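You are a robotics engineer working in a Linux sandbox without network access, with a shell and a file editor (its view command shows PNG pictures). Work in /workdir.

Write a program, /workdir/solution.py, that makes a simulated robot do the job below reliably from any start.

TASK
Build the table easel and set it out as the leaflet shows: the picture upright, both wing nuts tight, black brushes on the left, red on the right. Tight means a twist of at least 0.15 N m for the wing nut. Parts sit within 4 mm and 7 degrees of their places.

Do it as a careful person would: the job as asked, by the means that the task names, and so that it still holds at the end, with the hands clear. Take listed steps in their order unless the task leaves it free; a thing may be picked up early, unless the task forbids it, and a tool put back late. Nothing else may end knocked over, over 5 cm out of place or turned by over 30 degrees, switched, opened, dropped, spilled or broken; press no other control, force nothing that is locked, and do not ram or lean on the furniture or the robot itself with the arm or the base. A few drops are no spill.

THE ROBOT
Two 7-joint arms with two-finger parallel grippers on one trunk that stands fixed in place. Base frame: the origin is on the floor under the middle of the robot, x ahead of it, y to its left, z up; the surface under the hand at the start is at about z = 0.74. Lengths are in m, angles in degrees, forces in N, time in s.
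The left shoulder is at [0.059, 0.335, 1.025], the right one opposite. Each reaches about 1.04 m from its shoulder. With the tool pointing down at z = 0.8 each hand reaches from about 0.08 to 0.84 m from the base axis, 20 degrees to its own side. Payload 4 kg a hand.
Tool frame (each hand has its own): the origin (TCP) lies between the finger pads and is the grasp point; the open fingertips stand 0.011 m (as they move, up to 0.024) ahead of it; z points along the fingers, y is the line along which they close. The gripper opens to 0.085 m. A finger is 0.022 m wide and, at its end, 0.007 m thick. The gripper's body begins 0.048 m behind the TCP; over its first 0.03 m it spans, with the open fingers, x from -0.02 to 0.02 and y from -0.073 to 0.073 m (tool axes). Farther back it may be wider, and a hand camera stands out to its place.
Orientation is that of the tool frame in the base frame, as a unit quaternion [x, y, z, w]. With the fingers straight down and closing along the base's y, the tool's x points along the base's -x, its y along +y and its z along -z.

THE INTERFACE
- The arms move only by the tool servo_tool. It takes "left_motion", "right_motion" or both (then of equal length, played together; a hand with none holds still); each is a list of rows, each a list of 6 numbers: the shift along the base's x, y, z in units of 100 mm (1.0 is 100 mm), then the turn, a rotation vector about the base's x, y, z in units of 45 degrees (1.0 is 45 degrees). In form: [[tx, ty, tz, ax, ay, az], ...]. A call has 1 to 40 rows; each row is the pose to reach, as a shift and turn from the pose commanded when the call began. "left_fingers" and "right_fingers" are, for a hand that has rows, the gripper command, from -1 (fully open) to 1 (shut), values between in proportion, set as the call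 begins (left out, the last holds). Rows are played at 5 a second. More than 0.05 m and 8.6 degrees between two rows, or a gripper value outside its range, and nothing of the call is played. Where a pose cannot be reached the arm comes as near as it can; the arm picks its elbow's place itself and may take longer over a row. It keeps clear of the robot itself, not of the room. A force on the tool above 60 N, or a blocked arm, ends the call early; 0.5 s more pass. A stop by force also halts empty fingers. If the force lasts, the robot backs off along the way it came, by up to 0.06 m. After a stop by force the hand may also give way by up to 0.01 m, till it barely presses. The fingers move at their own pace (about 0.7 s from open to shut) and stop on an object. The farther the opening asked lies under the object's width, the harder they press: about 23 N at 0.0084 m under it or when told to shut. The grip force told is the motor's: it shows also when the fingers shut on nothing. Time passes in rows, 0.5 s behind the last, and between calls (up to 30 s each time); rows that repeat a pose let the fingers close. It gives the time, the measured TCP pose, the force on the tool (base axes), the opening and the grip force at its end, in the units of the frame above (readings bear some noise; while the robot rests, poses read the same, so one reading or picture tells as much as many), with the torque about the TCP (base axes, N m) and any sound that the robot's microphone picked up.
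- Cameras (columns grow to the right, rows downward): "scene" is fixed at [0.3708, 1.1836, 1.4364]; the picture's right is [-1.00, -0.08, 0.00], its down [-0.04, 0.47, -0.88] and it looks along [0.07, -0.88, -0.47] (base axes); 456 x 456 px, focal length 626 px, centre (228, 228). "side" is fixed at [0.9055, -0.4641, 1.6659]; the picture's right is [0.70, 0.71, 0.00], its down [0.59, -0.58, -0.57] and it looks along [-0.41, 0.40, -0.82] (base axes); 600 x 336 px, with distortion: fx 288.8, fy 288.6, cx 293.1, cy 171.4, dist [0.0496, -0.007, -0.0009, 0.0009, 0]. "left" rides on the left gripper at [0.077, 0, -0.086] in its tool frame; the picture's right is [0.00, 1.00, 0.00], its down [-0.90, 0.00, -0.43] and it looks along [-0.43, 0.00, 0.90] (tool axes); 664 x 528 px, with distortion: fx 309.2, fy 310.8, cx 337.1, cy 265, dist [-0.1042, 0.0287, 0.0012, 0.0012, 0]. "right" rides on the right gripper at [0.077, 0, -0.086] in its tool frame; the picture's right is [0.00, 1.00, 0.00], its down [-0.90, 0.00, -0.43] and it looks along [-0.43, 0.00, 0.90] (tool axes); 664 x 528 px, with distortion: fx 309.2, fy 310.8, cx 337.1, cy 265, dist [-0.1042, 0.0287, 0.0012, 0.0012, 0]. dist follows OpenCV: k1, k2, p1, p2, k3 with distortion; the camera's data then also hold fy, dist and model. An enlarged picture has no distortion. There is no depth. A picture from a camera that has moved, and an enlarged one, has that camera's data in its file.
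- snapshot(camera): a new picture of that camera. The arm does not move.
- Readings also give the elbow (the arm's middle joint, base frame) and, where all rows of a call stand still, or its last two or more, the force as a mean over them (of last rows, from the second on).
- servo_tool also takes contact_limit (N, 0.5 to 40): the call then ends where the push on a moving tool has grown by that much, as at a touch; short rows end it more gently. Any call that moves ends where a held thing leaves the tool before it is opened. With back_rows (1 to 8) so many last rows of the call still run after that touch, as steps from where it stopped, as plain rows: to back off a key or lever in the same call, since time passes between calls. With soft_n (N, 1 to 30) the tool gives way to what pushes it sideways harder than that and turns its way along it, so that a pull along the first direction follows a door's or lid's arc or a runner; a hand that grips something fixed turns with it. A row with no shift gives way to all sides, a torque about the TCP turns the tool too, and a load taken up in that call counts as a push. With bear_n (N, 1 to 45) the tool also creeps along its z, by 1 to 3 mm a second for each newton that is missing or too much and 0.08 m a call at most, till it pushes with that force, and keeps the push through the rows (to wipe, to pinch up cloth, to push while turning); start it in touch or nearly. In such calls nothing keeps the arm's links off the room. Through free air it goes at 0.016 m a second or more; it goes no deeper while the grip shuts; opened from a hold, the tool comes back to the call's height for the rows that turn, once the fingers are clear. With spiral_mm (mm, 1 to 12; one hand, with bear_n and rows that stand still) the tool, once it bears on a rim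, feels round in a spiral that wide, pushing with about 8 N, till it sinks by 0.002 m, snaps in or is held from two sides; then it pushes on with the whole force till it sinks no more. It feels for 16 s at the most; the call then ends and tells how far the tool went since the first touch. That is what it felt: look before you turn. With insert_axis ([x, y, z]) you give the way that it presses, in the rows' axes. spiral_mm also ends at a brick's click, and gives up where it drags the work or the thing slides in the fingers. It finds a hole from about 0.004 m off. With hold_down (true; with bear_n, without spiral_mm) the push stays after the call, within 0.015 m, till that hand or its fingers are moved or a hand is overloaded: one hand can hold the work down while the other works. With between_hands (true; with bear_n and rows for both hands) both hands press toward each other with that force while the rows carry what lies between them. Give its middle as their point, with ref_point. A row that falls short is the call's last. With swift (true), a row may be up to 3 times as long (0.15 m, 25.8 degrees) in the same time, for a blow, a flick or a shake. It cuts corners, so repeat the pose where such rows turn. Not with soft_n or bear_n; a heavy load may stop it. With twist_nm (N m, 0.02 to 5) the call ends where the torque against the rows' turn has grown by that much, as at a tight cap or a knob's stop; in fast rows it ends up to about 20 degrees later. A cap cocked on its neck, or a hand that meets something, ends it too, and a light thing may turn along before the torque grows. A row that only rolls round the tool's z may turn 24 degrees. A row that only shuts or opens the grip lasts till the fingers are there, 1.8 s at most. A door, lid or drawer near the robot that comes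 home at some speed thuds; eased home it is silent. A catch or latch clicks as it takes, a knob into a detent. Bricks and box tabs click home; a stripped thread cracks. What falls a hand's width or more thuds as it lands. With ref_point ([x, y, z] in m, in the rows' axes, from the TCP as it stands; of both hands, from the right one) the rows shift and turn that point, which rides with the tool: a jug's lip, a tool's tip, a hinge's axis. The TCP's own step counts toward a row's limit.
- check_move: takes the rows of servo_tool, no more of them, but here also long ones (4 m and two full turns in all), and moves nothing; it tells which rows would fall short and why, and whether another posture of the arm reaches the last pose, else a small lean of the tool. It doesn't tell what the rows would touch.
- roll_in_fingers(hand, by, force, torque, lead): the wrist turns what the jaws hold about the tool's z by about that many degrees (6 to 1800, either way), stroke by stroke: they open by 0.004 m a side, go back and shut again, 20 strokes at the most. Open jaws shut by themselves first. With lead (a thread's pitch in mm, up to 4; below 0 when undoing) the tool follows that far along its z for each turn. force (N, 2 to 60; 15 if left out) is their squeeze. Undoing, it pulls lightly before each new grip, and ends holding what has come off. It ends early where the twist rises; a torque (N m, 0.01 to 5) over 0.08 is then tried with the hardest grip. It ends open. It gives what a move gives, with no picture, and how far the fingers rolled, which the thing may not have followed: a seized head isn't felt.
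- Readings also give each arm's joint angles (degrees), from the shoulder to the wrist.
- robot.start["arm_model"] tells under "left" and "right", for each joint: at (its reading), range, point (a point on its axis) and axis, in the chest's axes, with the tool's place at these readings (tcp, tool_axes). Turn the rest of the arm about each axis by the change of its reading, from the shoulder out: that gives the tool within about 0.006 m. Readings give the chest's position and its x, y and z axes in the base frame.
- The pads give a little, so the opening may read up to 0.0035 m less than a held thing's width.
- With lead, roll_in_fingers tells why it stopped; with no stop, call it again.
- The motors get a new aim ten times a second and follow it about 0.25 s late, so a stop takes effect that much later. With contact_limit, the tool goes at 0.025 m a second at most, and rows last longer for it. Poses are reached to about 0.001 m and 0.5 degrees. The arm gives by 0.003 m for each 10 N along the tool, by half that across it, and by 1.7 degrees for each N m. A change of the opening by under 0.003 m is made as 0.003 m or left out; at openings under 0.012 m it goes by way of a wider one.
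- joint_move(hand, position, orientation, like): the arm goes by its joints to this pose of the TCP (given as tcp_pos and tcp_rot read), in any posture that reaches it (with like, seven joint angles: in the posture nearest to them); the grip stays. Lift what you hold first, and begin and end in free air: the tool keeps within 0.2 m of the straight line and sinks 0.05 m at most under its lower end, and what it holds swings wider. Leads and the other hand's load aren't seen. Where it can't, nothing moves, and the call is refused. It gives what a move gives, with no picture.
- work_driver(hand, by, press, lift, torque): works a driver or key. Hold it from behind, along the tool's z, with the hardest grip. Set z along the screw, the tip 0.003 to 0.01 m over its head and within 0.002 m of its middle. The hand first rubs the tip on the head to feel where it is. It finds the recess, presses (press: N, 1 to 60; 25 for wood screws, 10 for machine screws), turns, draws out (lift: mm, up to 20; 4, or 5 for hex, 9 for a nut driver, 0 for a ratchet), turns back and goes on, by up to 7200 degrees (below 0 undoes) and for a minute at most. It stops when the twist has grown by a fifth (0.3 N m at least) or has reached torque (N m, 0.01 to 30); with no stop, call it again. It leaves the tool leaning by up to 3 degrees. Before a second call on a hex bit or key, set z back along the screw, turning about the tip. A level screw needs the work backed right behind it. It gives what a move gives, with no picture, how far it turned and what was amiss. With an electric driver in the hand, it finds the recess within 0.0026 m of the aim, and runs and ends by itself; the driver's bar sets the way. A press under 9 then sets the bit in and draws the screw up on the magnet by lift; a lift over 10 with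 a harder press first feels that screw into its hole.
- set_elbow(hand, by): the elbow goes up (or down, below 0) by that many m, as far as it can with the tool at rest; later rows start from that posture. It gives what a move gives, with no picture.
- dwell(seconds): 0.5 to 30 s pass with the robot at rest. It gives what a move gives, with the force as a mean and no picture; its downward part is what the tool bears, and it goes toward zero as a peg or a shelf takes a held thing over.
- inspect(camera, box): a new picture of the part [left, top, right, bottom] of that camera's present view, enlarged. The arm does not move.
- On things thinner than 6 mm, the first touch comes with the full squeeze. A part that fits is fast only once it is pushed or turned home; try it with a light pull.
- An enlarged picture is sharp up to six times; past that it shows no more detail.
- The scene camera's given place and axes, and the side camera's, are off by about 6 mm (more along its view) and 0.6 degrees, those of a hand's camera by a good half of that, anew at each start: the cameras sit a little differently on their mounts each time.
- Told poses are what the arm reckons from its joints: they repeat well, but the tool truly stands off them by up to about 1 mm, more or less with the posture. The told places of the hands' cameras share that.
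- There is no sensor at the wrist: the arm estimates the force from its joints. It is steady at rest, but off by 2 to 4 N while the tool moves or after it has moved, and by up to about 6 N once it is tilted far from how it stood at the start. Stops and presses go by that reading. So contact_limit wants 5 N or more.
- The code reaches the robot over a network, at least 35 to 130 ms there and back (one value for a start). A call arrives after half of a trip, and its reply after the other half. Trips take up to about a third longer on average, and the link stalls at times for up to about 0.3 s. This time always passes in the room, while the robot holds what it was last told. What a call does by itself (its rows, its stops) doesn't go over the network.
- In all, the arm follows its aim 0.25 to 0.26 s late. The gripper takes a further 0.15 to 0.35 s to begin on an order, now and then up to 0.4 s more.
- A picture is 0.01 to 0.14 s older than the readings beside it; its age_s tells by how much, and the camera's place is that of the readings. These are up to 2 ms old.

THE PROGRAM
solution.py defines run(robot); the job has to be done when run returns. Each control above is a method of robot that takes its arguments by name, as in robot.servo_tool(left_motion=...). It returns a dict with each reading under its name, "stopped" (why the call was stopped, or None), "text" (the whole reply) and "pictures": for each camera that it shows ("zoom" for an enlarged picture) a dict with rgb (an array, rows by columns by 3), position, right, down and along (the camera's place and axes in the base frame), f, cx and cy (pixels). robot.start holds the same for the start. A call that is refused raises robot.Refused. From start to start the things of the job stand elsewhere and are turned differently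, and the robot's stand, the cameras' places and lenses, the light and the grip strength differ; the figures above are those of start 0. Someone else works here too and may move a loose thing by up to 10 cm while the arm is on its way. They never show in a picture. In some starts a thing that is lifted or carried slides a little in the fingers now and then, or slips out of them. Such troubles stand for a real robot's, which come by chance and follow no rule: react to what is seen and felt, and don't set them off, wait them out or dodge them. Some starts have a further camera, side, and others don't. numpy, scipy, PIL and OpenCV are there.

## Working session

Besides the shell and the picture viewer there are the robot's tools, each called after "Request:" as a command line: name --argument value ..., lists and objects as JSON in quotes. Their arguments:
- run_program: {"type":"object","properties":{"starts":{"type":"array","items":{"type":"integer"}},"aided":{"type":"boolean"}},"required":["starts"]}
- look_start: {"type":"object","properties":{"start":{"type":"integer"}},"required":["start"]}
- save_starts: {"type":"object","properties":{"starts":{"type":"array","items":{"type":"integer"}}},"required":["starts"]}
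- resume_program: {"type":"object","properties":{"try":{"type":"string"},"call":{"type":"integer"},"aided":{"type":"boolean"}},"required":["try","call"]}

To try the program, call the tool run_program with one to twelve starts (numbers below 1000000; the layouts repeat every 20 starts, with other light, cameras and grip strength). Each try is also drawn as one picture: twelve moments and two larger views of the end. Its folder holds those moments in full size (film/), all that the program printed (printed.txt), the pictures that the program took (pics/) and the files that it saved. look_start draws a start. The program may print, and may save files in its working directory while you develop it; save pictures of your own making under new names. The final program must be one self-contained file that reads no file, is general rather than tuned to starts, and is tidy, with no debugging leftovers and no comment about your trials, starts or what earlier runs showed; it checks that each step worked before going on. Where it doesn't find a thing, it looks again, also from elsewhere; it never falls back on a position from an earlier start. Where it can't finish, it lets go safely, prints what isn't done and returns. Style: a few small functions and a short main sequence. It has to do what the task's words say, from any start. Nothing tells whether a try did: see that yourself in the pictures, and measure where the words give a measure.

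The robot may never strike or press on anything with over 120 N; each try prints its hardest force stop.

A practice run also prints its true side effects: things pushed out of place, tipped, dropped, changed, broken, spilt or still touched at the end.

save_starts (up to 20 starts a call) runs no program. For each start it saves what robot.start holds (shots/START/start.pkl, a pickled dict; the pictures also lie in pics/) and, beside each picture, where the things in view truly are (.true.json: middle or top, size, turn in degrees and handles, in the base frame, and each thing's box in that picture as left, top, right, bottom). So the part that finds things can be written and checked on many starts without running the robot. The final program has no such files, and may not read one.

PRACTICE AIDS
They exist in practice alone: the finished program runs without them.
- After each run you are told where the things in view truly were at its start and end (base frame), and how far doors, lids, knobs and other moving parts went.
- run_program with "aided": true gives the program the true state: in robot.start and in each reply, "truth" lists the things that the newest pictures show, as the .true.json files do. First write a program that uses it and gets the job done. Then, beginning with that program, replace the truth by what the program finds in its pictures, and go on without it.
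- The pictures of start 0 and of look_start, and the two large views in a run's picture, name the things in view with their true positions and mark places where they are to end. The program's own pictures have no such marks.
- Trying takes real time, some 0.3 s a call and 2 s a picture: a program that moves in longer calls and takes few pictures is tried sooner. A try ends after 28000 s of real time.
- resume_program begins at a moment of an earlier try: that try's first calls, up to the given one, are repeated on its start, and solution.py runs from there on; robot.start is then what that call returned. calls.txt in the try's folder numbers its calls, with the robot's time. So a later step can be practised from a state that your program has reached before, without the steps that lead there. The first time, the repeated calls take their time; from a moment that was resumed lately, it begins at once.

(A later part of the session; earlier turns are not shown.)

```bash
cd /workdir; cat dev/i_handling.py dev/j_nuts.py
```

```text
# ----------------------------------------------------------------------------------------------
# Taking a part and putting it in its seat
# ----------------------------------------------------------------------------------------------
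PECKS = 1.3 * np.array([(0, 0), (1, 0), (-1, 0), (0, 0), (0, 1), (0, -1), (2, 0), (-2, 0), (1, 1), (0, 0), (-1, -1), (1, -1),
                        (-1, 1), (0, 2), (0, -2), (0, 0), (3, 0), (-3, 0)])     # in mm: along the line of sight, and across it


def touch_floor(hand, pose):
    """Lowers the fingertips till the floor holds them back. Gives the pose at the height where it does."""
    for depth in (4, 5.5, 7, 8.5):
        hand.go(moved(pose, -depth * MM * Z), step=1.5 * MM)
        if hand.felt[2, 3] - hand.pose[2, 3] > 1.6 * MM:
            break
    trace('floor', depth, (place_of(hand.felt) - place_of(pose)) * 1000, hand.force)
    return moved(pose, (hand.felt[2, 3] - pose[2, 3]) * Z)


def grasp(hand, part, grip, then):
    """Shuts the fingers on the part with that grip, if it can in a posture that serves for the poses in then too."""
    hand.other.park()
    hand.fingers(grip.open)
    ready, *later = taking(part, grip)
    hand.mind_surroundings()
    alone, both = (hand.chain.effort([ready, *later, *more], hand.joints) for more in ([], then))
    part.failed.append(grip.pose)
    hand.travel(ready, later + then * bool(both < alone + 3))
    view = hand.look(np.r_[corners_of(part.boxes), around(shift(*part.middle), 0.02)])
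    doubt = CHANCE.get(part.kind, 0) * (2.2 if len(part.failed) == 1 else 1)
    if see_lying(hand.bench, part, view) - doubt < SURE - 0.04:
        part.failed[-1] = np.eye(4)
        raise Lost(part)
    part.lay, taken = part.pose, part.pose @ grip.pose
    hand.aim(taken @ shift(z=-0.03))
    if hand.creep(taken @ at(z=-3 * grip.grounded), taken[:3, 2], 0.005, 8) > 2.5 * MM:
        trace('met something')
        raise Lost(part)
    if grip.grounded:
        taken = touch_floor(hand, taken)
        hand.go(taken)
    hand.fingers(0)
    trace('gripped', hand.opening * 1000, grip.width * 1000, hand.force)
    if not (2 * MM if grip.blind else grip.width - 3.5 * MM) < hand.opening < grip.width + 2.5 * MM:
        hand.fingers(max(grip.open, hand.opening + 0.006))
        raise Lost(part)
    off = inv(hand.felt) @ taken
    hand.pick_up(part, shift(*place_of(off) * (1, 0, 1)) @ ry(turn_of(off)[1]) @ inv(grip.pose), grip.blind)


def take(hand, part, grip, then):
    """Grasps the part and lifts it. One that has often failed to come is slid elsewhere instead."""
    if len(part.failed) % 4 == 3:
        push(hand.bench, part)
    grasp(hand, part, grip, then)
    lifted = moved(hand.pose, HANDLING[part.kind].lift * Z)
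    hand.go(lifted, step=0.008)
    height = corners_of(part.boxes)[:, 2].min()
    see_held(hand)
    part.failed.pop()
    if corners_of(part.boxes)[:, 2].min() < height - 5 * MM:
        hand.go(moved(lifted, (height - corners_of(part.boxes)[:, 2].min()) * Z), step=0.008)


def push(bench, part):
    """Slides a part that cannot be taken where it lies: from behind it, or with the fingertips on top of it."""
    _, hand, opening, poses, after = plan_push(bench, part, bool(part.failed))
    part.failed.append(np.eye(4))
    if not hand:
        raise Lost(part)
    hand.other.park()
    hand.fingers(opening or 0)
    hand.travel(poses[0], poses[1:])
    if hand.creep(poses[1], poses[1][:3, 2], 0.005, 8) < 4 * MM:
        if opening is None:
            bearing = {'bear_n': 7, 'insert_axis': [0, 0, -1]}
            hand.follow([poses[2]] * 10, **bearing)
            hand.go(moved(hand.pose, place_of(poses[-1]) - place_of(poses[2])), step=0.004, **bearing)
            trace('dragged', place_of(hand.felt) * 1000, place_of(poses[-1]) * 1000, hand.force)
        else:
            hand.go(*poses[2:], step=0.005, contact_limit=12)
        part.pose = part.lay = moved(after, (place_of(hand.felt) - place_of(poses[-1])) * (1, 1, 0))
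        hand.go(moved(hand.felt, place_of(poses[1]) - place_of(poses[2])))
    hand.back_off(0.04)
    raise Lost(part)


def draw_near(bench):
    """Slides the base a little toward the robot."""
    base = bench.base
    things = np.concatenate([bench.screens(base), bench.clutter])
    ways = [-distance * rz(yaw)[:3, 0] for distance in (0.042, 0.03, 0.018) for yaw in (0, -20, 20, -40, 40)]
    goals = [Goal(moved(base.pose, way), hover=0, cost=100 * (0.042 + way[0])) for way in ways
             if all(clearance(moved(base.pose, share * way) @ base.shape.boxes, things) > 6 * MM for share in (0.33, 0.67, 1))]
    _, hand, grip, goal = plan(bench, base, lambda grip: goals)
    if hand:
        way = place_of(goal.pose) - place_of(base.pose)
        grasp(hand, base, grip, [goal.pose @ grip.pose])
        hand.load = None
        hand.go(moved(hand.pose, way), step=0.004, contact_limit=30)
        base.pose = hand.felt @ hand.hold
        hand.let_go()
        hand.back_off(0.04)
        find_easel(hand)


def bring(hand, goal):
    """Takes the load toward its goal and stops in free air; by a new way if it has slid."""
    for _ in range(3):
        poses = placing(goal, hand.grip)
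        hand.travel(poses[0], poses[1:], short=True)
        if not see_held(hand):
            return
    raise Trouble(f'the {hand.load.kind} keeps sliding')


def step_aside(hand, mouth, distance):
    """Takes the load a step aside, to where the camera sees the most of what lies round the mouth of its seat."""
    gap, things, shape = hand.gap_finder(), hand.bench.screens(*hand.bench.built), shape_of(hand.bench.built, mouth, 2 * distance)
    carried = np.concatenate([gripper_boxes(round(hand.opening, 3))[:11], hand.hold @ hand.load.shape.boxes])
    least = min(gap(hand.pose) - MM, 0.008)

    def merit(pose):
        hand.lens.told = pose @ CAMERA
        seen = len(hand.lens.contour(shape, mouth, np.concatenate([things, pose @ carried]))[0])
        return seen / np.linalg.norm(place_of(hand.lens.told) - place_of(mouth)) ** 2

    steps = [moved(hand.pose, distance * rz(hand.yaw + angle)[:3, 0] + 0.012 * Z) for angle in range(0, 360, 45)]
    for pose in sorted(steps, key=merit, reverse=True):
        if all(gap(other) > least for other in line(hand.pose, pose, 0.008)) and hand.chain.track(hand.joints, [pose])[1][0] < np.inf:
            trace('aside', place_of(inv(hand.pose) @ pose) * 1000)
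            return hand.go(pose, step=0.012)


def line_up(hand, seat, turned):
    """Finds the seat from where the load hovers and from a step aside, and brings the load up to it. Gives its goal."""
    bench, how = hand.bench, HANDLING[hand.load.kind]
    goal = how.goal(seat_of(bench, seat), turned)
    hover, mouth = placing(goal, hand.grip)[0], goal.short(goal.depth)
    hand.go(hover, step=0.012)
    views = [hand.look_past_load()]
    step_aside(hand, mouth, how.peek)
    see_held(hand)
    views.append(hand.look_past_load(np.r_[corners_of(mouth @ hand.load.shape.boxes), around(mouth, 1.25 * how.peek)]))
    if see_easel(bench, *views) < 0.4:
        raise Trouble('the easel is not where it was')
    see_group(bench, views, bench.built, mouth, (0.5, 0.5, 0.5, 0.04, 0.04, 0.3), radius=0.085)
    if hand.load.kind in ON_STUD:
        see_stud(bench, views[1], seat)
    goal = how.goal(seat_of(bench, seat), turned)
    hand.go(placing(goal, hand.grip)[0], step=0.012)
    hand.go(goal.short(goal.depth + 6 * MM) @ inv(hand.hold), step=0.006)
    trace('lined', inv(mouth) @ goal.short(goal.depth))
    return goal


def way_left(hand, goal):
    return (place_of(goal.pose) - place_of(hand.load.pose)) @ goal.way


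def feed(hand, goal, short, step, limit):
    """Moves the load toward its goal till that much is left or it is held up. Gives the way that is left."""
    left = short + hand.creep(goal.short(short) @ inv(hand.hold), goal.way, step, limit)
    trace('feed', left * 1000, inv(goal.pose) @ hand.load.pose)
    return left


def feel_stud(hand, goal):
    """Touches the screw's tip with the rim of the load, and corrects the goal along the line of sight."""
    aside = copy.copy(goal)
    aside.pose = goal.pose @ at(y=4.7)
    hand.go(aside.short(goal.depth + 4 * MM) @ inv(hand.hold), step=0.002)
    higher = feed(hand, aside, goal.depth - 7 * MM, 0.7 * MM, 6) - goal.depth
    hand.go(aside.short(goal.depth + higher + 3 * MM) @ inv(hand.hold), step=0.002)
    sight = place_of(hand.felt @ CAMERA) - place_of(goal.short(goal.depth))
    trace('tip', higher * 1000)
    if higher > -5 * MM:
        goal.pose = moved(goal.pose, -sight * higher / (sight @ goal.way))


def shove(hand, pose, way, limit):
    """Pushes the tool along the way to the pose with up to limit N, making up for the arm's give. Then it eases off."""
    calm, trim = hand.force, np.zeros(3)
    give = hand.chain.give(hand.joints, way)
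    for _ in range(40):
        error = place_of(pose) - place_of(hand.felt)
        left, push = error @ way, (calm - hand.force) @ way
        if left < 0.3 * MM or push > limit:
            break
        trim += 0.3 * (error - left * way)
        ahead = (place_of(hand.pose) - place_of(pose)) @ way + min(left + 1.5 * MM, 3 * MM)
        if hand.go(moved(pose, ahead * way + trim + (give - (give @ way) * way) * (push + 2) * (push > 1.5)), step=2 * MM):
            raise Trouble('the push was stopped')
    trace('shove', left * 1000, push, (error - left * way) * 1000, calm - hand.force - push * way)
    hand.go(hand.felt, step=3 * MM)
    return left


def has_entered(hand, goal):
    """Tries the mouth of the seat with the load."""
    if hand.load.kind == 'peg':
        left = shove(hand, goal.short(13 * MM) @ inv(hand.hold), goal.way, 18)
        see_held(hand)
        return left < 3 * MM and way_left(hand, goal) < 18 * MM
    inside = max(goal.depth - 11 * MM, goal.drop)
    feed(hand, goal, inside, 0.7 * MM, 6)
    if hand.load.kind not in ON_STUD:
        see_held(hand)
    return way_left(hand, goal) < inside + 2.5 * MM and apart(goal.pose, hand.load.pose)[1] < 2.5


def enter(hand, seat, turned):
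    """Gets the load into the mouth of its seat, pecking round where it should be if need be. Gives its goal."""
    for count, peck in enumerate(PECKS):
        if count % 6 == 3 and hand.load.kind in ('ledge', 'clamp bar', 'head rail'):
            look_across(hand.other)
        if count % 3 == 0:
            seen = line_up(hand, seat, turned)
            if hand.load.kind in ON_STUD:
                feel_stud(hand, seen)
            aside = unit(np.cross(seen.way, place_of(seen.short(seen.depth)) - place_of(hand.felt @ CAMERA)))
        goal = copy.copy(seen)
        goal.pose = moved(seen.pose, peck @ [np.cross(aside, seen.way), aside] * MM)
        hand.aim(goal.short(goal.depth + 3 * MM) @ inv(hand.hold))
        trace('peck', count)
        if has_entered(hand, goal):
            return goal
        hand.go(moved(hand.felt, (way_left(hand, goal) - goal.depth - 4 * MM) * goal.way), step=0.003)
    raise Trouble(f'the {hand.load.kind} did not enter its seat')


def slide_home(hand, goal):
    """Takes a load that has entered its seat the rest of the way, a piece at a time, and keeps it straight."""
    for _ in range(7):
        if way_left(hand, goal) < goal.drop + 7 * MM:
            return feed(hand, goal, goal.drop or -3 * MM, 0.7 * MM, 5)
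        feed(hand, goal, max(way_left(hand, goal) - 0.045, goal.drop + 4 * MM), 3 * MM, 8)
        see_held(hand)
    raise Trouble(f'the {hand.load.kind} stuck on its way')


def press_peg_home(hand, seat):
    """Pushes on the peg's head with the leading edge of the shut fingertips, till it meets the upright."""
    home = seat_of(hand.bench, seat)
    way, slant = home[:3, 0], shift(*carry(home, -0.016 * X) - place_of(hand.pose)) @ hand.pose
    pushing = slant @ at(11, 0, -finger_tip(0) + 1)
    hand.go(moved(hand.pose, -0.02 * way), step=0.008)
    hand.go(moved(pushing, -0.027 * way), step=0.008)
    hand.fingers(0)
    for limit in (25, 38):
        if shove(hand, moved(pushing, 6 * MM * way), way, limit) < 6.5 * MM:
            break
    hand.go(moved(hand.pose, -0.008 * way))
    hand.fingers(0.03)


def hold_upright(hand, busy):
    """Takes an upright by its screw and presses it down, so that the base cannot slide. Gives the upright."""
    hand.fingers(0.024)
    hand.mind_surroundings()
    for cost, upright, grip in ways_to_hold(hand, busy, 100)[:6]:
        route = hand.best_route(upright.pose @ at(z=55) @ grip, [upright.pose @ grip])
        if route:
            break
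    else:
        trace('hold', hand.side, np.inf)
        raise Trouble('there is no room to hold the easel')
    trace('hold', hand.side, cost, upright.seat[1, 3], grip)
    hand.drive(*route)
    see_easel(hand.bench, hand.look())
    hand.go(upright.pose @ at(z=30) @ grip, upright.pose @ at(z=4) @ grip, step=0.008)
    hand.fingers(0)
    hand.follow([hand.pose] * 8, bear_n=34, hold_down=True, insert_axis=(-upright.pose[:3, 2]).tolist())
    trace('holding', hand.opening * 1000, hand.force, inv(upright.pose) @ hand.felt @ inv(grip))
    return upright


def leave_upright(hand, upright):
    """Takes the spring out of the arm before the fingers open, lest they plunge, and lifts them off the screw."""
    up = upright.pose[:3, 2]
    for _ in range(8):
        if hand.force @ up > 4:
            hand.go(moved(hand.pose, max(2, 0.4 * hand.force @ up) * MM * up))
    trace('unloaded', hand.force @ up, inv(upright.pose) @ hand.felt)
    hand.pose = hand.felt
    hand.fingers(0.032)
    hand.go(moved(hand.pose, 0.055 * up), step=0.01)
    hand.settle()


def seat_peg(hand, seat, turned):
    """Sets the peg into its hole and presses it home, while the other hand holds the easel."""
    upright = hold_upright(hand.other, placing(HANDLING['peg'].goal(seat_of(hand.bench, seat), turned), hand.grip))
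    try:
        enter(hand, seat, turned)
        hand.let_go()
        press_peg_home(hand, seat)
    finally:
        leave_upright(hand.other, upright)


def put_in(hand, seat, turned):
    """Takes the load to its seat and leaves it there. If that does not work, it draws the load back."""
    bench, part, how = hand.bench, hand.load, HANDLING[hand.load.kind]
    hand.misses += 1
    bring(hand, how.goal(seat_of(bench, seat), turned))
    if see_easel(bench, hand.look_past_load()) < 0.4:
        find_easel(hand)
        bring(hand, how.goal(seat_of(bench, seat), turned))
    goal = how.goal(seat_of(bench, seat), turned)
    hand.go(placing(goal, hand.grip)[0], step=0.015)
    checkpoint(hand.bench, 'hover ' + part.kind)
    try:
        if part.kind == 'nut':
            start_thread(hand, enter(hand, seat, turned))
        elif part.kind == 'peg':
            seat_peg(hand, seat, turned)
        else:
            slide_home(hand, enter(hand, seat, turned))
            hand.let_go()
    except Trouble:
        if hand.load:
            back = max(0, goal.depth + goal.hover - way_left(hand, goal))
            hand.go(moved(hand.felt, -back * goal.way), step=0.004, contact_limit=15)
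        raise
    hand.back_off(0.04)
    part.seat = seat
    if part.kind != 'nut':
        part.pose = seat_of(bench, seat) @ (np.eye(4) if part.kind == 'picture' else turned)


def set_down(hand, goal):
    """Leaves the load at a free place."""
    part = hand.load
    bring(hand, goal)
    hand.go(placing(goal, hand.grip)[0], step=0.015)
    feed(hand, goal, 0, 2 * MM, 5)
    hand.let_go()
    hand.back_off(0.04)
    part.pose = part.lay = goal.pose if goal.turned is None else goal.turned
    part.failed = []


# ----------------------------------------------------------------------------------------------
# Screwing a wing nut on
# ----------------------------------------------------------------------------------------------
FORK = 0.017        # the opening with which the fingers straddle the nut loosely
WIDE = 0.042        # the opening with which they pass round its wings
SWEEP = 270         # how far the wrist may turn in one stroke
SLACK = 29          # how far the wings lag behind the fork
TIGHT = 0.4         # by how many N m the twist's reading, which is good to 0.1, has to grow


class Fork:
    """The fingers about the axis of a nut, leaning if need be. Angles count clockwise, from 0 to SWEEP."""

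    def __init__(self, hand, nut, lean, start):
        self.hand, self.nut, self.lean = hand, nut, lean
        self.frame = nut.pose @ rz(-start)

    def pose(self, angle, rise=0.0):
        """The tool's pose at an angle, with the fingertips as low as the washer allows, or that many mm higher."""
        middle = carry(self.nut.pose, 0.011 * Z)
        frame = shift(*middle - place_of(self.frame)) @ self.frame @ rz(-angle) @ pointing(90, 0)
        frame = shift(*middle) @ turn(self.lean) @ shift(*-middle) @ frame
        axis = self.nut.pose[:3, 2] @ frame[:3, :3]
        ahead = (10 - np.abs(axis[:2]) @ (11, 14)) / -axis[2]
        return moved(frame @ at(z=ahead - finger_tip(FORK)), rise * MM * self.nut.pose[:3, 2])

    def sweep(self):
        return [self.pose(0, 45)] + [self.pose(angle) for angle in np.linspace(0, SWEEP, 5)]

    @property
    def angle(self):
        """The angle that the tool has."""
        return wrap(turn_of(inv(self.pose(SWEEP / 2)) @ self.hand.felt)[2]) + SWEEP / 2

    @property
    def wings(self):
        """The least angle at which the fingers lie along the wings."""
        return -yaw_of(inv(self.frame) @ self.nut.pose) % 180

    def turn_to(self, angle, step, rise=0.0, **options):
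        step = min(step, 300 / max(1, np.linalg.norm(self.lean)))
        angles = np.linspace(self.angle, angle, int(abs(angle - self.angle) / step) + 2)
        return self.hand.follow([self.pose(angle, rise) for angle in angles], **options)

    def straddle(self, opening):
        """Turns the open fingers back to the wings and closes them to that opening."""
        self.turn_to(self.wings, 20, 3)
        self.hand.go(self.pose(self.wings))
        self.hand.fingers(opening)

    def drove_to(self, angle):
        """Notes that the wings have been turned to that angle. The thread's pitch is 1 mm."""
        by = max(0.0, angle - self.wings)
        self.nut.pose = self.nut.pose @ rz(-by) @ at(z=-by / 360)


def start_thread(hand, goal):
    """Turns the nut, which is on the tip of its screw, under a light push, and lets it go."""
    poses = [goal.short(goal.drop - MM) @ rz(-angle) @ hand.grip.pose for angle in range(0, goal.twist + 1, 6)]
    hand.follow(poses, twist_nm=0.6)
    hand.go(hand.felt)
    hand.load = None
    hand.fingers(WIDE)


def see_nut(hand, nut, earlier=None):
    """Corrects the pose of a nut on its screw, along it only with an earlier view. Gives the angle that it lagged by."""
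    views = [hand.look(around(nut.pose, 0.03))] + [earlier] * bool(earlier)
    changes = grid((4, 1), (4, 1), (6, 3) if earlier else None, None, None, (90, 7.5))
    pose, support = relocate(views, nut.shape, nut.pose, (1.5, 1.5, 3 * bool(earlier), 0.1, 0.1, 6), changes)
    trace('  nut', inv(nut.pose) @ pose, support)
    if support < 0.45:
        raise Lost(nut) if earlier else Trouble('the nut is not where it should be')
    lag, nut.pose = yaw_of(inv(nut.pose) @ pose), pose
    return abs(lag)


def set_fork(bench, nut, handy):
    """Brings the hand that can best turn the nut over it, leaning toward its shoulder as far as it must."""
    options = []
    for hand in bench.hands.values():
        hand.chain.avoid, hand.chain.tops = hand.other.chain.column, bench.tops()
        axis = unit(np.cross(nut.pose[:3, 2], hand.chain.points[1] - place_of(nut.pose)))
        for lean in range(0, 33, 4):
            forks = [Fork(hand, nut, lean * axis, start) for start in range(0, 360, 45)]
            cost = (lean / 13) ** 2 + 0.4 * (hand is not handy)
            if cost < min((cost for cost, _ in options), default=np.inf) - 0.5:
                options += [(cost + hand.chain.effort(fork.sweep(), hand.joints) / 2, fork) for fork in forks]
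    cost, fork = min(options, key=lambda option: option[0])
    trace('fork', cost, fork.hand.side, np.linalg.norm(fork.lean))
    if not np.isfinite(cost):
        raise Trouble('the nut is out of reach')
    fork.hand.other.park()
    fork.hand.fingers(WIDE)
    fork.hand.travel(fork.sweep()[0], fork.sweep()[1:])
    see_easel(bench, fork.hand.look())
    first = fork.hand.look(around(nut.pose, 0.03))
    fork.turn_to(120, 8, 45)
    see_nut(fork.hand, nut, first)
    fork.hand.go(fork.pose(120), step=0.006)
    return fork


def stroke(fork):
    """Spins the nut with the fingers loosely astride it. Tells whether it stopped following them."""
    hand = fork.hand
    fork.straddle(FORK)
    width, prised = hand.opening, False
    for angle in np.linspace(fork.wings, SWEEP, int((SWEEP - fork.wings) / 30) + 2)[1:]:
        fork.turn_to(angle, 16)
        prised = hand.opening > width + 1.5 * MM
        if prised:
            break
    trace('stroke', prised and 'prised', fork.angle - fork.wings, width * 1000, hand.opening * 1000)
    fork.drove_to(fork.angle - SLACK)
    hand.fingers(WIDE)
    return see_nut(hand, fork.nut) > 25 or prised


def tighten(fork):
    """Shuts the fingers on the nut and turns till the twist is high or prises them open. Tells whether it did."""
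    hand = fork.hand
    fork.straddle(0)
    calm, width, twists, tight = hand.torque, hand.opening, [0.0], False
    for angle in np.arange(5, 86, 5):
        hand.follow([fork.pose(fork.wings + angle)])
        twists.append((calm - hand.torque) @ hand.felt[:3, 2])
        trace('    twist', angle, twists[-1], hand.opening * 1000, hand.force)
        tight = 2 * MM < width < 20 * MM and (min(twists[-2:]) > TIGHT or twists[-1] > 1.6 * TIGHT or hand.opening > width + 3 * MM)
        if tight or (angle > 50 and max(twists[-2:]) < 0.2):
            break
    trace('tighten', tight, fork.angle - fork.wings, np.array(twists[-3:]), width * 1000, hand.opening * 1000)
    fork.drove_to(fork.angle - SLACK * tight)
    hand.fingers(WIDE)
    return tight


def run_down(bench, nut, handy):
    """Spins a nut that has caught its thread down its screw, stroke by stroke, and tightens it on its washer."""
    fork = set_fork(bench, nut, handy)
    for _ in range(24):
        if stroke(fork) and tighten(fork) and (inv(seat_of(bench, nut.seat)) @ nut.pose)[2, 3] < 3.5 * MM:
            return fork.hand.back_off(0.04)
    raise Trouble('the nut did not get tight')
```

```bash
cd /workdir; cat dev/seg.sh; bash dev/seg.sh 037_start111 525 720 'rectangle|recognise|creep' | cut -c1-170 | head -90; grep -n "nut" dev/d_parts.py dev/g_grips.py | cut -c1-230
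```

```text
#!/bin/bash
# seg.sh run from to [pattern to drop]
cat /workdir/runs/$1*/log.txt | awk -F'[][ ]' -v a=$2 -v b=$3 '$2>=a && $2<=b' | grep -v "    later\|  upright <\|  rectangle\|checkpoint trouble" | grep -Ev "${4:-XXXX}" | sed 's/ [0-9]*s\]/]/; s/  */ /g' | awk '!s[$0]++' | cut -c1-${W:-170}
[525] peck 0
[526] feed 4.82 <0.2 -0.3 4.8|-0.2 -0.1 -0.2>
[527] feed 4.83 <0.2 -0.3 4.8|-0.2 -0.1 -0.2>
[530] group base 11 inf <-0.1 -0.1 -0.2|0.2 0.3 0.1> 0.726
[530] group upright 10 inf <-0.0 -0.0 -0.1|-0.0 0.0 0.1> 0.793
[530] seated washer <-0.1 0.2 -0.0|0.1 0.1 0.0> 0.923
[530] === checkpoint done washer
[530] plan nut inf 0
[530] plan nut 4.6 26 right <-20.1 -0.1 19.3|-142.9 -0.5 -109.0> <349.9 -174.6 740.0|0.0 0.0 120.0>
[536] group nut 1 inf <0.7 1.9 -0.1|-0.0 -0.0 -3.8> 0.696
[536] TROUBLE nut the nut is not where it was
[539] group nut 1 inf <0.7 2.2 -0.1|-0.0 0.0 -2.0> 0.571
[567] plan nut inf 0
[567] plan nut 4.55 26 right <-20.2 0.3 18.7|142.4 -1.1 109.1> <349.9 -144.6 740.0|0.0 0.0 120.0>
[570] group nut 1 inf <0.4 -2.1 0.0|0.0 -0.0 2.9> 0.648
[570] TROUBLE nut the nut is not where it was
[573] group nut 1 inf <0.8 -1.8 -0.0|-0.0 0.0 -0.0> 0.73
[583] plan nut inf 0
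[583] plan nut 6.3 26 right <-18.2 -5.6 12.9|-133.4 -20.2 -102.7> <349.9 -174.6 740.0|0.0 0.0 90.0>
[586] group nut 1 inf <-0.3 -0.0 0.0|-0.1 -0.1 -0.4> 0.932
[589] floor 4 [ 0.87 -0.41 -1.76] [ 1. -1.3 6.2]
[591] gripped 13.6 32 [ 3.2 0.1 10.1]
[592] TROUBLE nut the nut is not where it was
[597] group nut 1 inf <0.5 0.7 -0.0|-0.0 0.0 -1.7> 0.0976
[615] plan nut inf 0
[615] plan nut 10.2 48 right <-21.6 3.7 8.7|70.0 66.8 67.3> <340.9 -144.6 747.0|0.0 90.0 0.0>
[618] group nut 1 inf <-2.5 -4.1 0.0|-0.0 0.1 0.9> 0.949
[623] gripped 17.6 18 [-0.3 -0.1 -1.8]
[625] held nut <0.2 0.2 0.3|-0.0 -0.2 -0.1> 0.832
[627] held nut <0.1 0.4 0.4|-0.1 -0.5 -0.1> 0.806
[629] feed 0.263 <-0.3 0.6 0.1|0.1 0.0 -0.0>
[631] === checkpoint set down nut
[631] plan nut inf 0
[631] plan nut 4.99 26 right <-20.8 -0.0 18.2|-142.8 0.0 -109.6> <349.9 -69.6 740.0|0.0 0.0 120.0>
[634] group nut 1 inf <0.1 2.9 -0.0|-0.0 0.0 -1.2> 0.528
[634] TROUBLE nut the nut is not where it was
[637] group nut 1 inf <0.2 3.0 -0.2|-0.0 0.0 1.0> 0.814
[647] plan nut inf 0
[647] plan nut 13.1 101 right <-17.3 0.1 -0.5|0.3 27.0 -0.2> <679.9 -213.6 747.0|-69.3 69.3 69.3>
[650] group nut 1 inf <0.2 -0.4 0.2|-0.0 0.1 0.7> 0.988
[653] floor 4 [ 1.36 -0.2 -1.27] [0.9 0.1 3.3]
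[655] gripped 32 32 [-0.3 -0.7 1.3]
[657] held nut <-0.7 -0.2 -1.0|0.1 -0.3 -0.2> 0.922
[659] held nut <-0.7 -0.2 -0.9|0.1 -0.0 -0.1> 0.94
[661] feed 1.66 <-1.5 0.3 -0.7|0.1 -0.1 0.1>
[663] === checkpoint set down nut
[663] plan nut inf 0
[663] plan nut 5.73 26 right <-20.8 -0.0 18.2|-142.8 0.0 -109.6> <349.9 -69.6 740.0|0.0 0.0 120.0>
[671] group nut 1 inf <-0.4 2.7 -0.6|0.0 0.0 0.3> 0.52
[671] TROUBLE nut the nut is not where it was
[677] group nut 1 inf <0.1 4.6 -0.1|0.0 -0.0 4.1> 0.664
[682] plan nut inf 0
[682] plan nut 6.5 26 right <-18.1 -5.5 13.2|-133.5 -19.8 -103.1> <349.9 -69.6 740.0|0.0 0.0 90.0>
[685] group nut 1 inf <-0.3 -0.1 -0.0|-0.1 -0.2 -0.6> 0.924
[690] floor 4 [ 0.7 0.05 -1.15] [ 0.5 -1.7 4.6]
[692] gripped 31.2 32 [ 0.5 -1.7 0.2]
[694] held nut <-0.9 0.3 -0.7|-0.1 0.5 0.0> 0.918
[696] TROUBLE nut the nut has turned in the fingers
[696] plan nut inf 0
[696] plan nut 5.6 11 right <-18.5 -5.3 14.5|-134.0 -20.0 -102.4> <349.9 -159.6 740.0|0.0 0.0 90.0>
[699] * servo_tool stopped in row 9 (right hand): TOUCH
[700] * servo_tool stopped in row 2 (right hand): TOUCH
[701] * servo_tool stopped in row 3 (right hand): TOUCH
[701] feed 9.18 <-4.1 -1.6 8.0|0.1 0.2 -0.3>
[703] === checkpoint set down nut
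[703] plan nut 2.03 4 right <0.0 -4.7 29.1|-111.6 -111.6 -27.8> <0.0 0.0 0.0|0.0 0.0 0.0>
[703] plan nut inf 0
[706] group nut 1 inf <0.8 2.7 0.2|0.0 0.0 -8.5> 0.417
[706] TROUBLE nut the nut is not where it was
[709] group nut 1 inf <0.5 3.2 0.1|-0.0 0.0 -13.1> 0.52
[719] plan nut inf 0
[719] plan nut 1.82 3 right <0.0 -4.7 29.1|-111.6 -111.6 -27.8> <0.0 0.0 0.0|0.0 0.0 0.0>
dev/d_parts.py:98:def nut_shape():
dev/d_parts.py:131:    'nut': nut_shape(), 'palette': Shape(5).block((-23, -55, 0), (23, 55, 16), foot=True), 'pot': pot_shape(),
dev/d_parts.py:153:    'nut': [at(), at(-9, 0, 7) @ ry(90), at(-7, 0, 11.4) @ ry(124), at(-9, 0, 7) @ ry(90) @ rz(-19), at(-9, 0, 7) @ ry(90) @ rz(19),
dev/d_parts.py:159:ON_STUD = ('washer', 'nut')
dev/d_parts.py:160:LOOSE = ('pot', 'nut')                                  # the parts that come unpacked, two of each
dev/d_parts.py:161:CHANCE = {'nut': 0.12, 'peg': 0.12, 'washer': 0.12}     # the support that any jumble of edges may add to a small part
dev/d_parts.py:164:         'washer': (1, 1), 'nut': (28, 28), 'palette': (10, 52), 'pot': (15, 15), 'brush': (20, 20)}
dev/d_parts.py:166:              'clamp bar': (48, 170), 'head rail': (24, 160), 'washer': (18, 18), 'nut': (26, 26), 'palette': (46, 110),
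dev/d_parts.py:170:CHROMAS = {'nut': (0.16, 0.5), 'pot': (-0.42, -0.22), 'clamp bar': (0.34, 0.22), 'peg': (0.34, 0.22),
dev/g_grips.py:89:    'nut': Handling([Grip(at(z=7) @ rz(yaw), tilt, 14, 4.5, abs(tilt + 15) / 30, 10)
dev/g_grips.py:106:    """Where the part may be pinched as it lies: middle, axis, width in mm and cost. A nut may be grabbed any way."""
dev/g_grips.py:110:    if part.kind != 'nut':
dev/g_grips.py:130:        tilts = (0, 20) if cost else (0, 15, 30) if part.kind == 'nut' else (0, 15, 30, 45, 58)
dev/g_grips.py:179:        return goals if not grip.blind and (by_barrel or part.kind != 'nut') else []
```

```bash
cd /workdir; cat dev/show.py; sed -n 95,201p dev/d_parts.py
```

```text
# show.py run cols zoom kind[:i]|all n1 n2 ... : views with the model overlay, cropped about a part
exec(open('/workdir/dev/tools.py').read())
D=load_run(sys.argv[1]); cols=int(sys.argv[2]); size=int(sys.argv[3]); what=sys.argv[4]; ims=[]
for a in sys.argv[5:]:
    plain=a.endswith('p'); n=int(a.rstrip('p'))
    v=view_at(D,n); later=[l for l in D['looks'] if l['n']>n]
    b=bench_at(D,v.state); k=1
    if what!='all':
        kind,i,half=(what.split(':')+['0','40'])[:3] if what.count(':')<2 else what.split(':')
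        p=b.all(kind)[int(i)]; c=v.project(corners_of(p.boxes).mean(0)[None])[0]; r=float(half)*MM*v.focal[0]/np.linalg.norm(corners_of(p.boxes).mean(0)-place_of(v.pose))
        k=size/(2*r)
    else: k=size/v.size[0]
    k=min(k,8)
    im=cv2.resize(np.ascontiguousarray(v.rgb[:,:,::-1]),None,fx=k,fy=k,interpolation=cv2.INTER_CUBIC)
    if not plain:
      for p in b.parts:
        P,T=v.contour(p.shape,p.pose,b.screens(p))
        for u,w in v.project(carry(p.pose,P)): cv2.circle(im,(int(round(((u+.5)*k-.5)*16)),int(round(((w+.5)*k-.5)*16))),14,(255,0,255),-1,cv2.LINE_AA,4)
    if what!='all': im=cv2.getRectSubPix(im,(size,size),tuple(map(float,c*k)))
    cv2.putText(im,str(n),(4,14),0,.5,(0,255,255),1); ims.append(im)
sheet(ims,cols)
    return Shape(6).block((-12, -80, 0), (12, 80, 10), foot=True).ring(0, 60, 10, 3.66).ring(0, -60, 10, 3.66)


def nut_shape():
    shape = Shape(2).rod((0, 0, 1), (0, 0, 8), 7.1, count=5).solid((-4.5, -4.5, 0), (4.5, 4.5, 9))
    shape.ring(0, 0, 0, 7.1, face=-Z, wall=True).ring(0, 0, 0, 3.2, face=-Z, count=12)
    shape.ring(0, 0, 9.1, 7.15, wall=True).ring(0, 0, 9.1, 3.25, count=12)
    wing = np.array([(7.7, 2), (13.2, 4.8), (16, 15), (15.1, 17), (12.8, 17.9), (10, 18), (8.2, 16.3), (5.6, 8.8)])
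    for side in (rz(0), rz(180)):
        shape.solid((-1.7, 8.5, 6), (1.7, 13.5, 17), side)
        for a, b in zip(wing, wing[1:]):
            count, out = int(np.ceil(np.linalg.norm(b - a) / 1.6)), unit(np.cross((0, *(b - a)), X))
            shape.edge((1.7, *a), (1.7, *b), X, out, side, count).edge((-1.7, *a), (-1.7, *b), -X, out, side, count)
    return shape


def pot_shape():
    shape = Shape().ring(0, 0, 42, 22, count=36, wall=True).ring(0, 0, 42, 19, count=36).rod((0, 0, 4), (0, 0, 38), 22)
    shape.ring(0, 0, 0.3, 22, face=-Z, count=24, wall=True)
    for yaw in (0, 45, 90, 135):
        shape.solid((-20, -8.4, 0), (20, 8.4, 41), rz(yaw))
    return shape


def brush_shape():
    shape = Shape().rod((0, 0, 5), (0, 0, 35), 4.0, 4.46, count=8).rod((0, 0, 35), (0, 0, 60), 4.46, 4.8, count=6)
    shape.rod((0, 0, 60), (0, 0, 85), 4.8, 5.3, count=6).rod((0, 0, 85), (0, 0, 110), 5.3, 4.9, count=6)
    shape.ring(0, 0, 110.5, 5, face=None, count=24).ring(0, 0, 138.5, 4.3, face=None, count=24)
    return shape.ring(0, 0, 0.3, 2.6, face=-Z, count=16, wall=True).solid((-3, -3, 3), (3, 3, 168)).solid((-1.5, -1.5, 0), (1.5, 1.5, 3))


SHAPES = {
    'base': base_shape(), 'wood tray': wood_tray_shape(), 'small tray': small_tray_shape(),
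    'upright': upright_shape(), 'peg': peg_shape(), 'ledge': slider_shape(190, 16, (16, 23)),
    'picture': Shape(6).block((-6, -74, 0), (6, 74, 105), foot=True), 'clamp bar': slider_shape(170, 14.2, (-7, 0)),
    'head rail': rail_shape(), 'washer': Shape().ring(0, 0, 2, 9, count=32).ring(0, 0, 2, 3.4).solid((-6, -6, 0), (6, 6, 2)),
    'nut': nut_shape(), 'palette': Shape(5).block((-23, -55, 0), (23, 55, 16), foot=True), 'pot': pot_shape(),
    'brush': brush_shape(),
}

# Where the parts are packed, in their tray's frame.
PACKED = {
    'wood tray': [('upright', at(108, -60, 6)), ('upright', at(108, 60, 6)), ('ledge', at(0, 0, 6)),
                  ('picture', at(55, 0, 6)), ('clamp bar', at(-65, 0, 14.4)), ('head rail', at(-128, 0, 13))],
    'small tray': [('peg', at(-62, 75, 21)), ('peg', at(-62, 25, 21)), ('washer', at(-61, -25, 15)),
                   ('washer', at(-61, -75, 15)), ('palette', at(0, 0, 6))]
                  + [('brush', at(117, y, 6)) for y in (75, 25, -25, -75)],
}

# The ways in which a loose part may lie, the handiest first: its middle over the origin and its length along y.
RESTS = {
    'upright': [at(0, 113, 9) @ rx(90) @ rz(roll) for roll in (-90, 0)],
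    'peg': [at(0, -4.5, 7) @ rz(90), at(z=16) @ ry(-90)],
    'ledge': [at(), at(-11, 0, 24) @ ry(90), at(11, 0, 24) @ ry(-90), at(z=19.5) @ ry(171)],
    'picture': [at(), at(-52.5, 0, 6) @ ry(90), at(52.5, 0, 6) @ ry(-90)],
    'clamp bar': [at(z=3.7) @ ry(9), at(-4, 0, 24) @ ry(90), at(4, 0, 24) @ ry(-90), at(z=14.2) @ ry(180)],
    'head rail': [at(), at(-5, 0, 12) @ ry(90)],
    'washer': [at()],
    'nut': [at(), at(-9, 0, 7) @ ry(90), at(-7, 0, 11.4) @ ry(124), at(-9, 0, 7) @ ry(90) @ rz(-19), at(-9, 0, 7) @ ry(90) @ rz(19),
            at(z=18) @ ry(180)],
    'palette': [at(), at(-8, 0, 23) @ ry(90), at(z=16) @ ry(180)],
    'pot': [at(), at(-21, 0, 22) @ ry(90)],
    'brush': [at(0, 84, 5) @ rx(90)],
}
ON_STUD = ('washer', 'nut')
LOOSE = ('pot', 'nut')                                  # the parts that come unpacked, two of each
CHANCE = {'nut': 0.12, 'peg': 0.12, 'washer': 0.12}     # the support that any jumble of edges may add to a small part
# How far a part may lean, about its x and its y, as it is let go, and still drop into its rest.
LEANS = {'upright': (20, 20), 'peg': (30, 30), 'ledge': (10, 52), 'picture': (1, 1), 'clamp bar': (10, 52), 'head rail': (20, 50),
         'washer': (1, 1), 'nut': (28, 28), 'palette': (10, 52), 'pot': (15, 15), 'brush': (20, 20)}
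FOOTPRINTS = {'base': (200, 300), 'upright': (18, 226), 'peg': (14, 40), 'ledge': (48, 190), 'picture': (105, 148),
              'clamp bar': (48, 170), 'head rail': (24, 160), 'washer': (18, 18), 'nut': (26, 26), 'palette': (46, 110),
              'pot': (44, 44), 'brush': (10, 168)}

# The logarithms of red over green and of green over blue.
CHROMAS = {'nut': (0.16, 0.5), 'pot': (-0.42, -0.22), 'clamp bar': (0.34, 0.22), 'peg': (0.34, 0.22),
           'upright': (0.28, 0.42), 'ledge': (0.28, 0.42), 'head rail': (0.28, 0.42)}
HUES = {'clamp bar': 0.2}       # the least match in colour, where it has to tell a part from the trays' wood


def finger_tip(opening):
    """How far the fingertips stand ahead of the TCP, in mm."""
    return np.sqrt(57 ** 2 - (opening / MM / 2 - 5) ** 2) - 32.7


@functools.lru_cache(maxsize=None)
def gripper_boxes(opening):
    """The gripper, its camera and the wrist in the tool's frame."""
    half, tip, shape = opening / MM / 2, finger_tip(opening), Shape()
    lean = np.degrees(np.arcsin((half - 5) / 57))
    for side in (rz(0), rz(180)):
        shape.solid((-11, half, tip - 38), (11, half + 7.3, tip), side)
        shape.solid((-8, half + 7, tip - 38), (8, half + 13.5, tip - 5), side)
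        shape.solid((-14, half + 3, tip - 58), (14, half + 31, tip - 39), side)
        shape.solid((-19.5, -6, -6), (19.5, 6, 62), side @ at(0, 12.7, -77) @ rx(-lean))
        shape.solid((-14, -7, -48), (14, 8, 0), side @ at(0, half + 26, tip - 49) @ rx(36 - 0.85 * lean))
    shape.solid((-20, -37, -92), (20, 37, -48)).solid((-55, -20, -128), (-20, 20, -78)).solid((63, -22, -122), (100, 22, -80))
    shape.solid((-38, -38, -150), (38, 38, -90)).solid((-45, -45, -345), (45, 45, -150))
    return shape.solid((45, -47, -185), (75, 47, -150)).boxes


def pad_shape(opening):
    half, tip = opening / MM / 2, finger_tip(opening)
    shape = Shape(4)
    for side in (rz(0), rz(180)):
        shape.block((-11.3, half, tip - 37), (11.3, half + 7.1, tip - 0.2), side, foot=True)
    return shape
```

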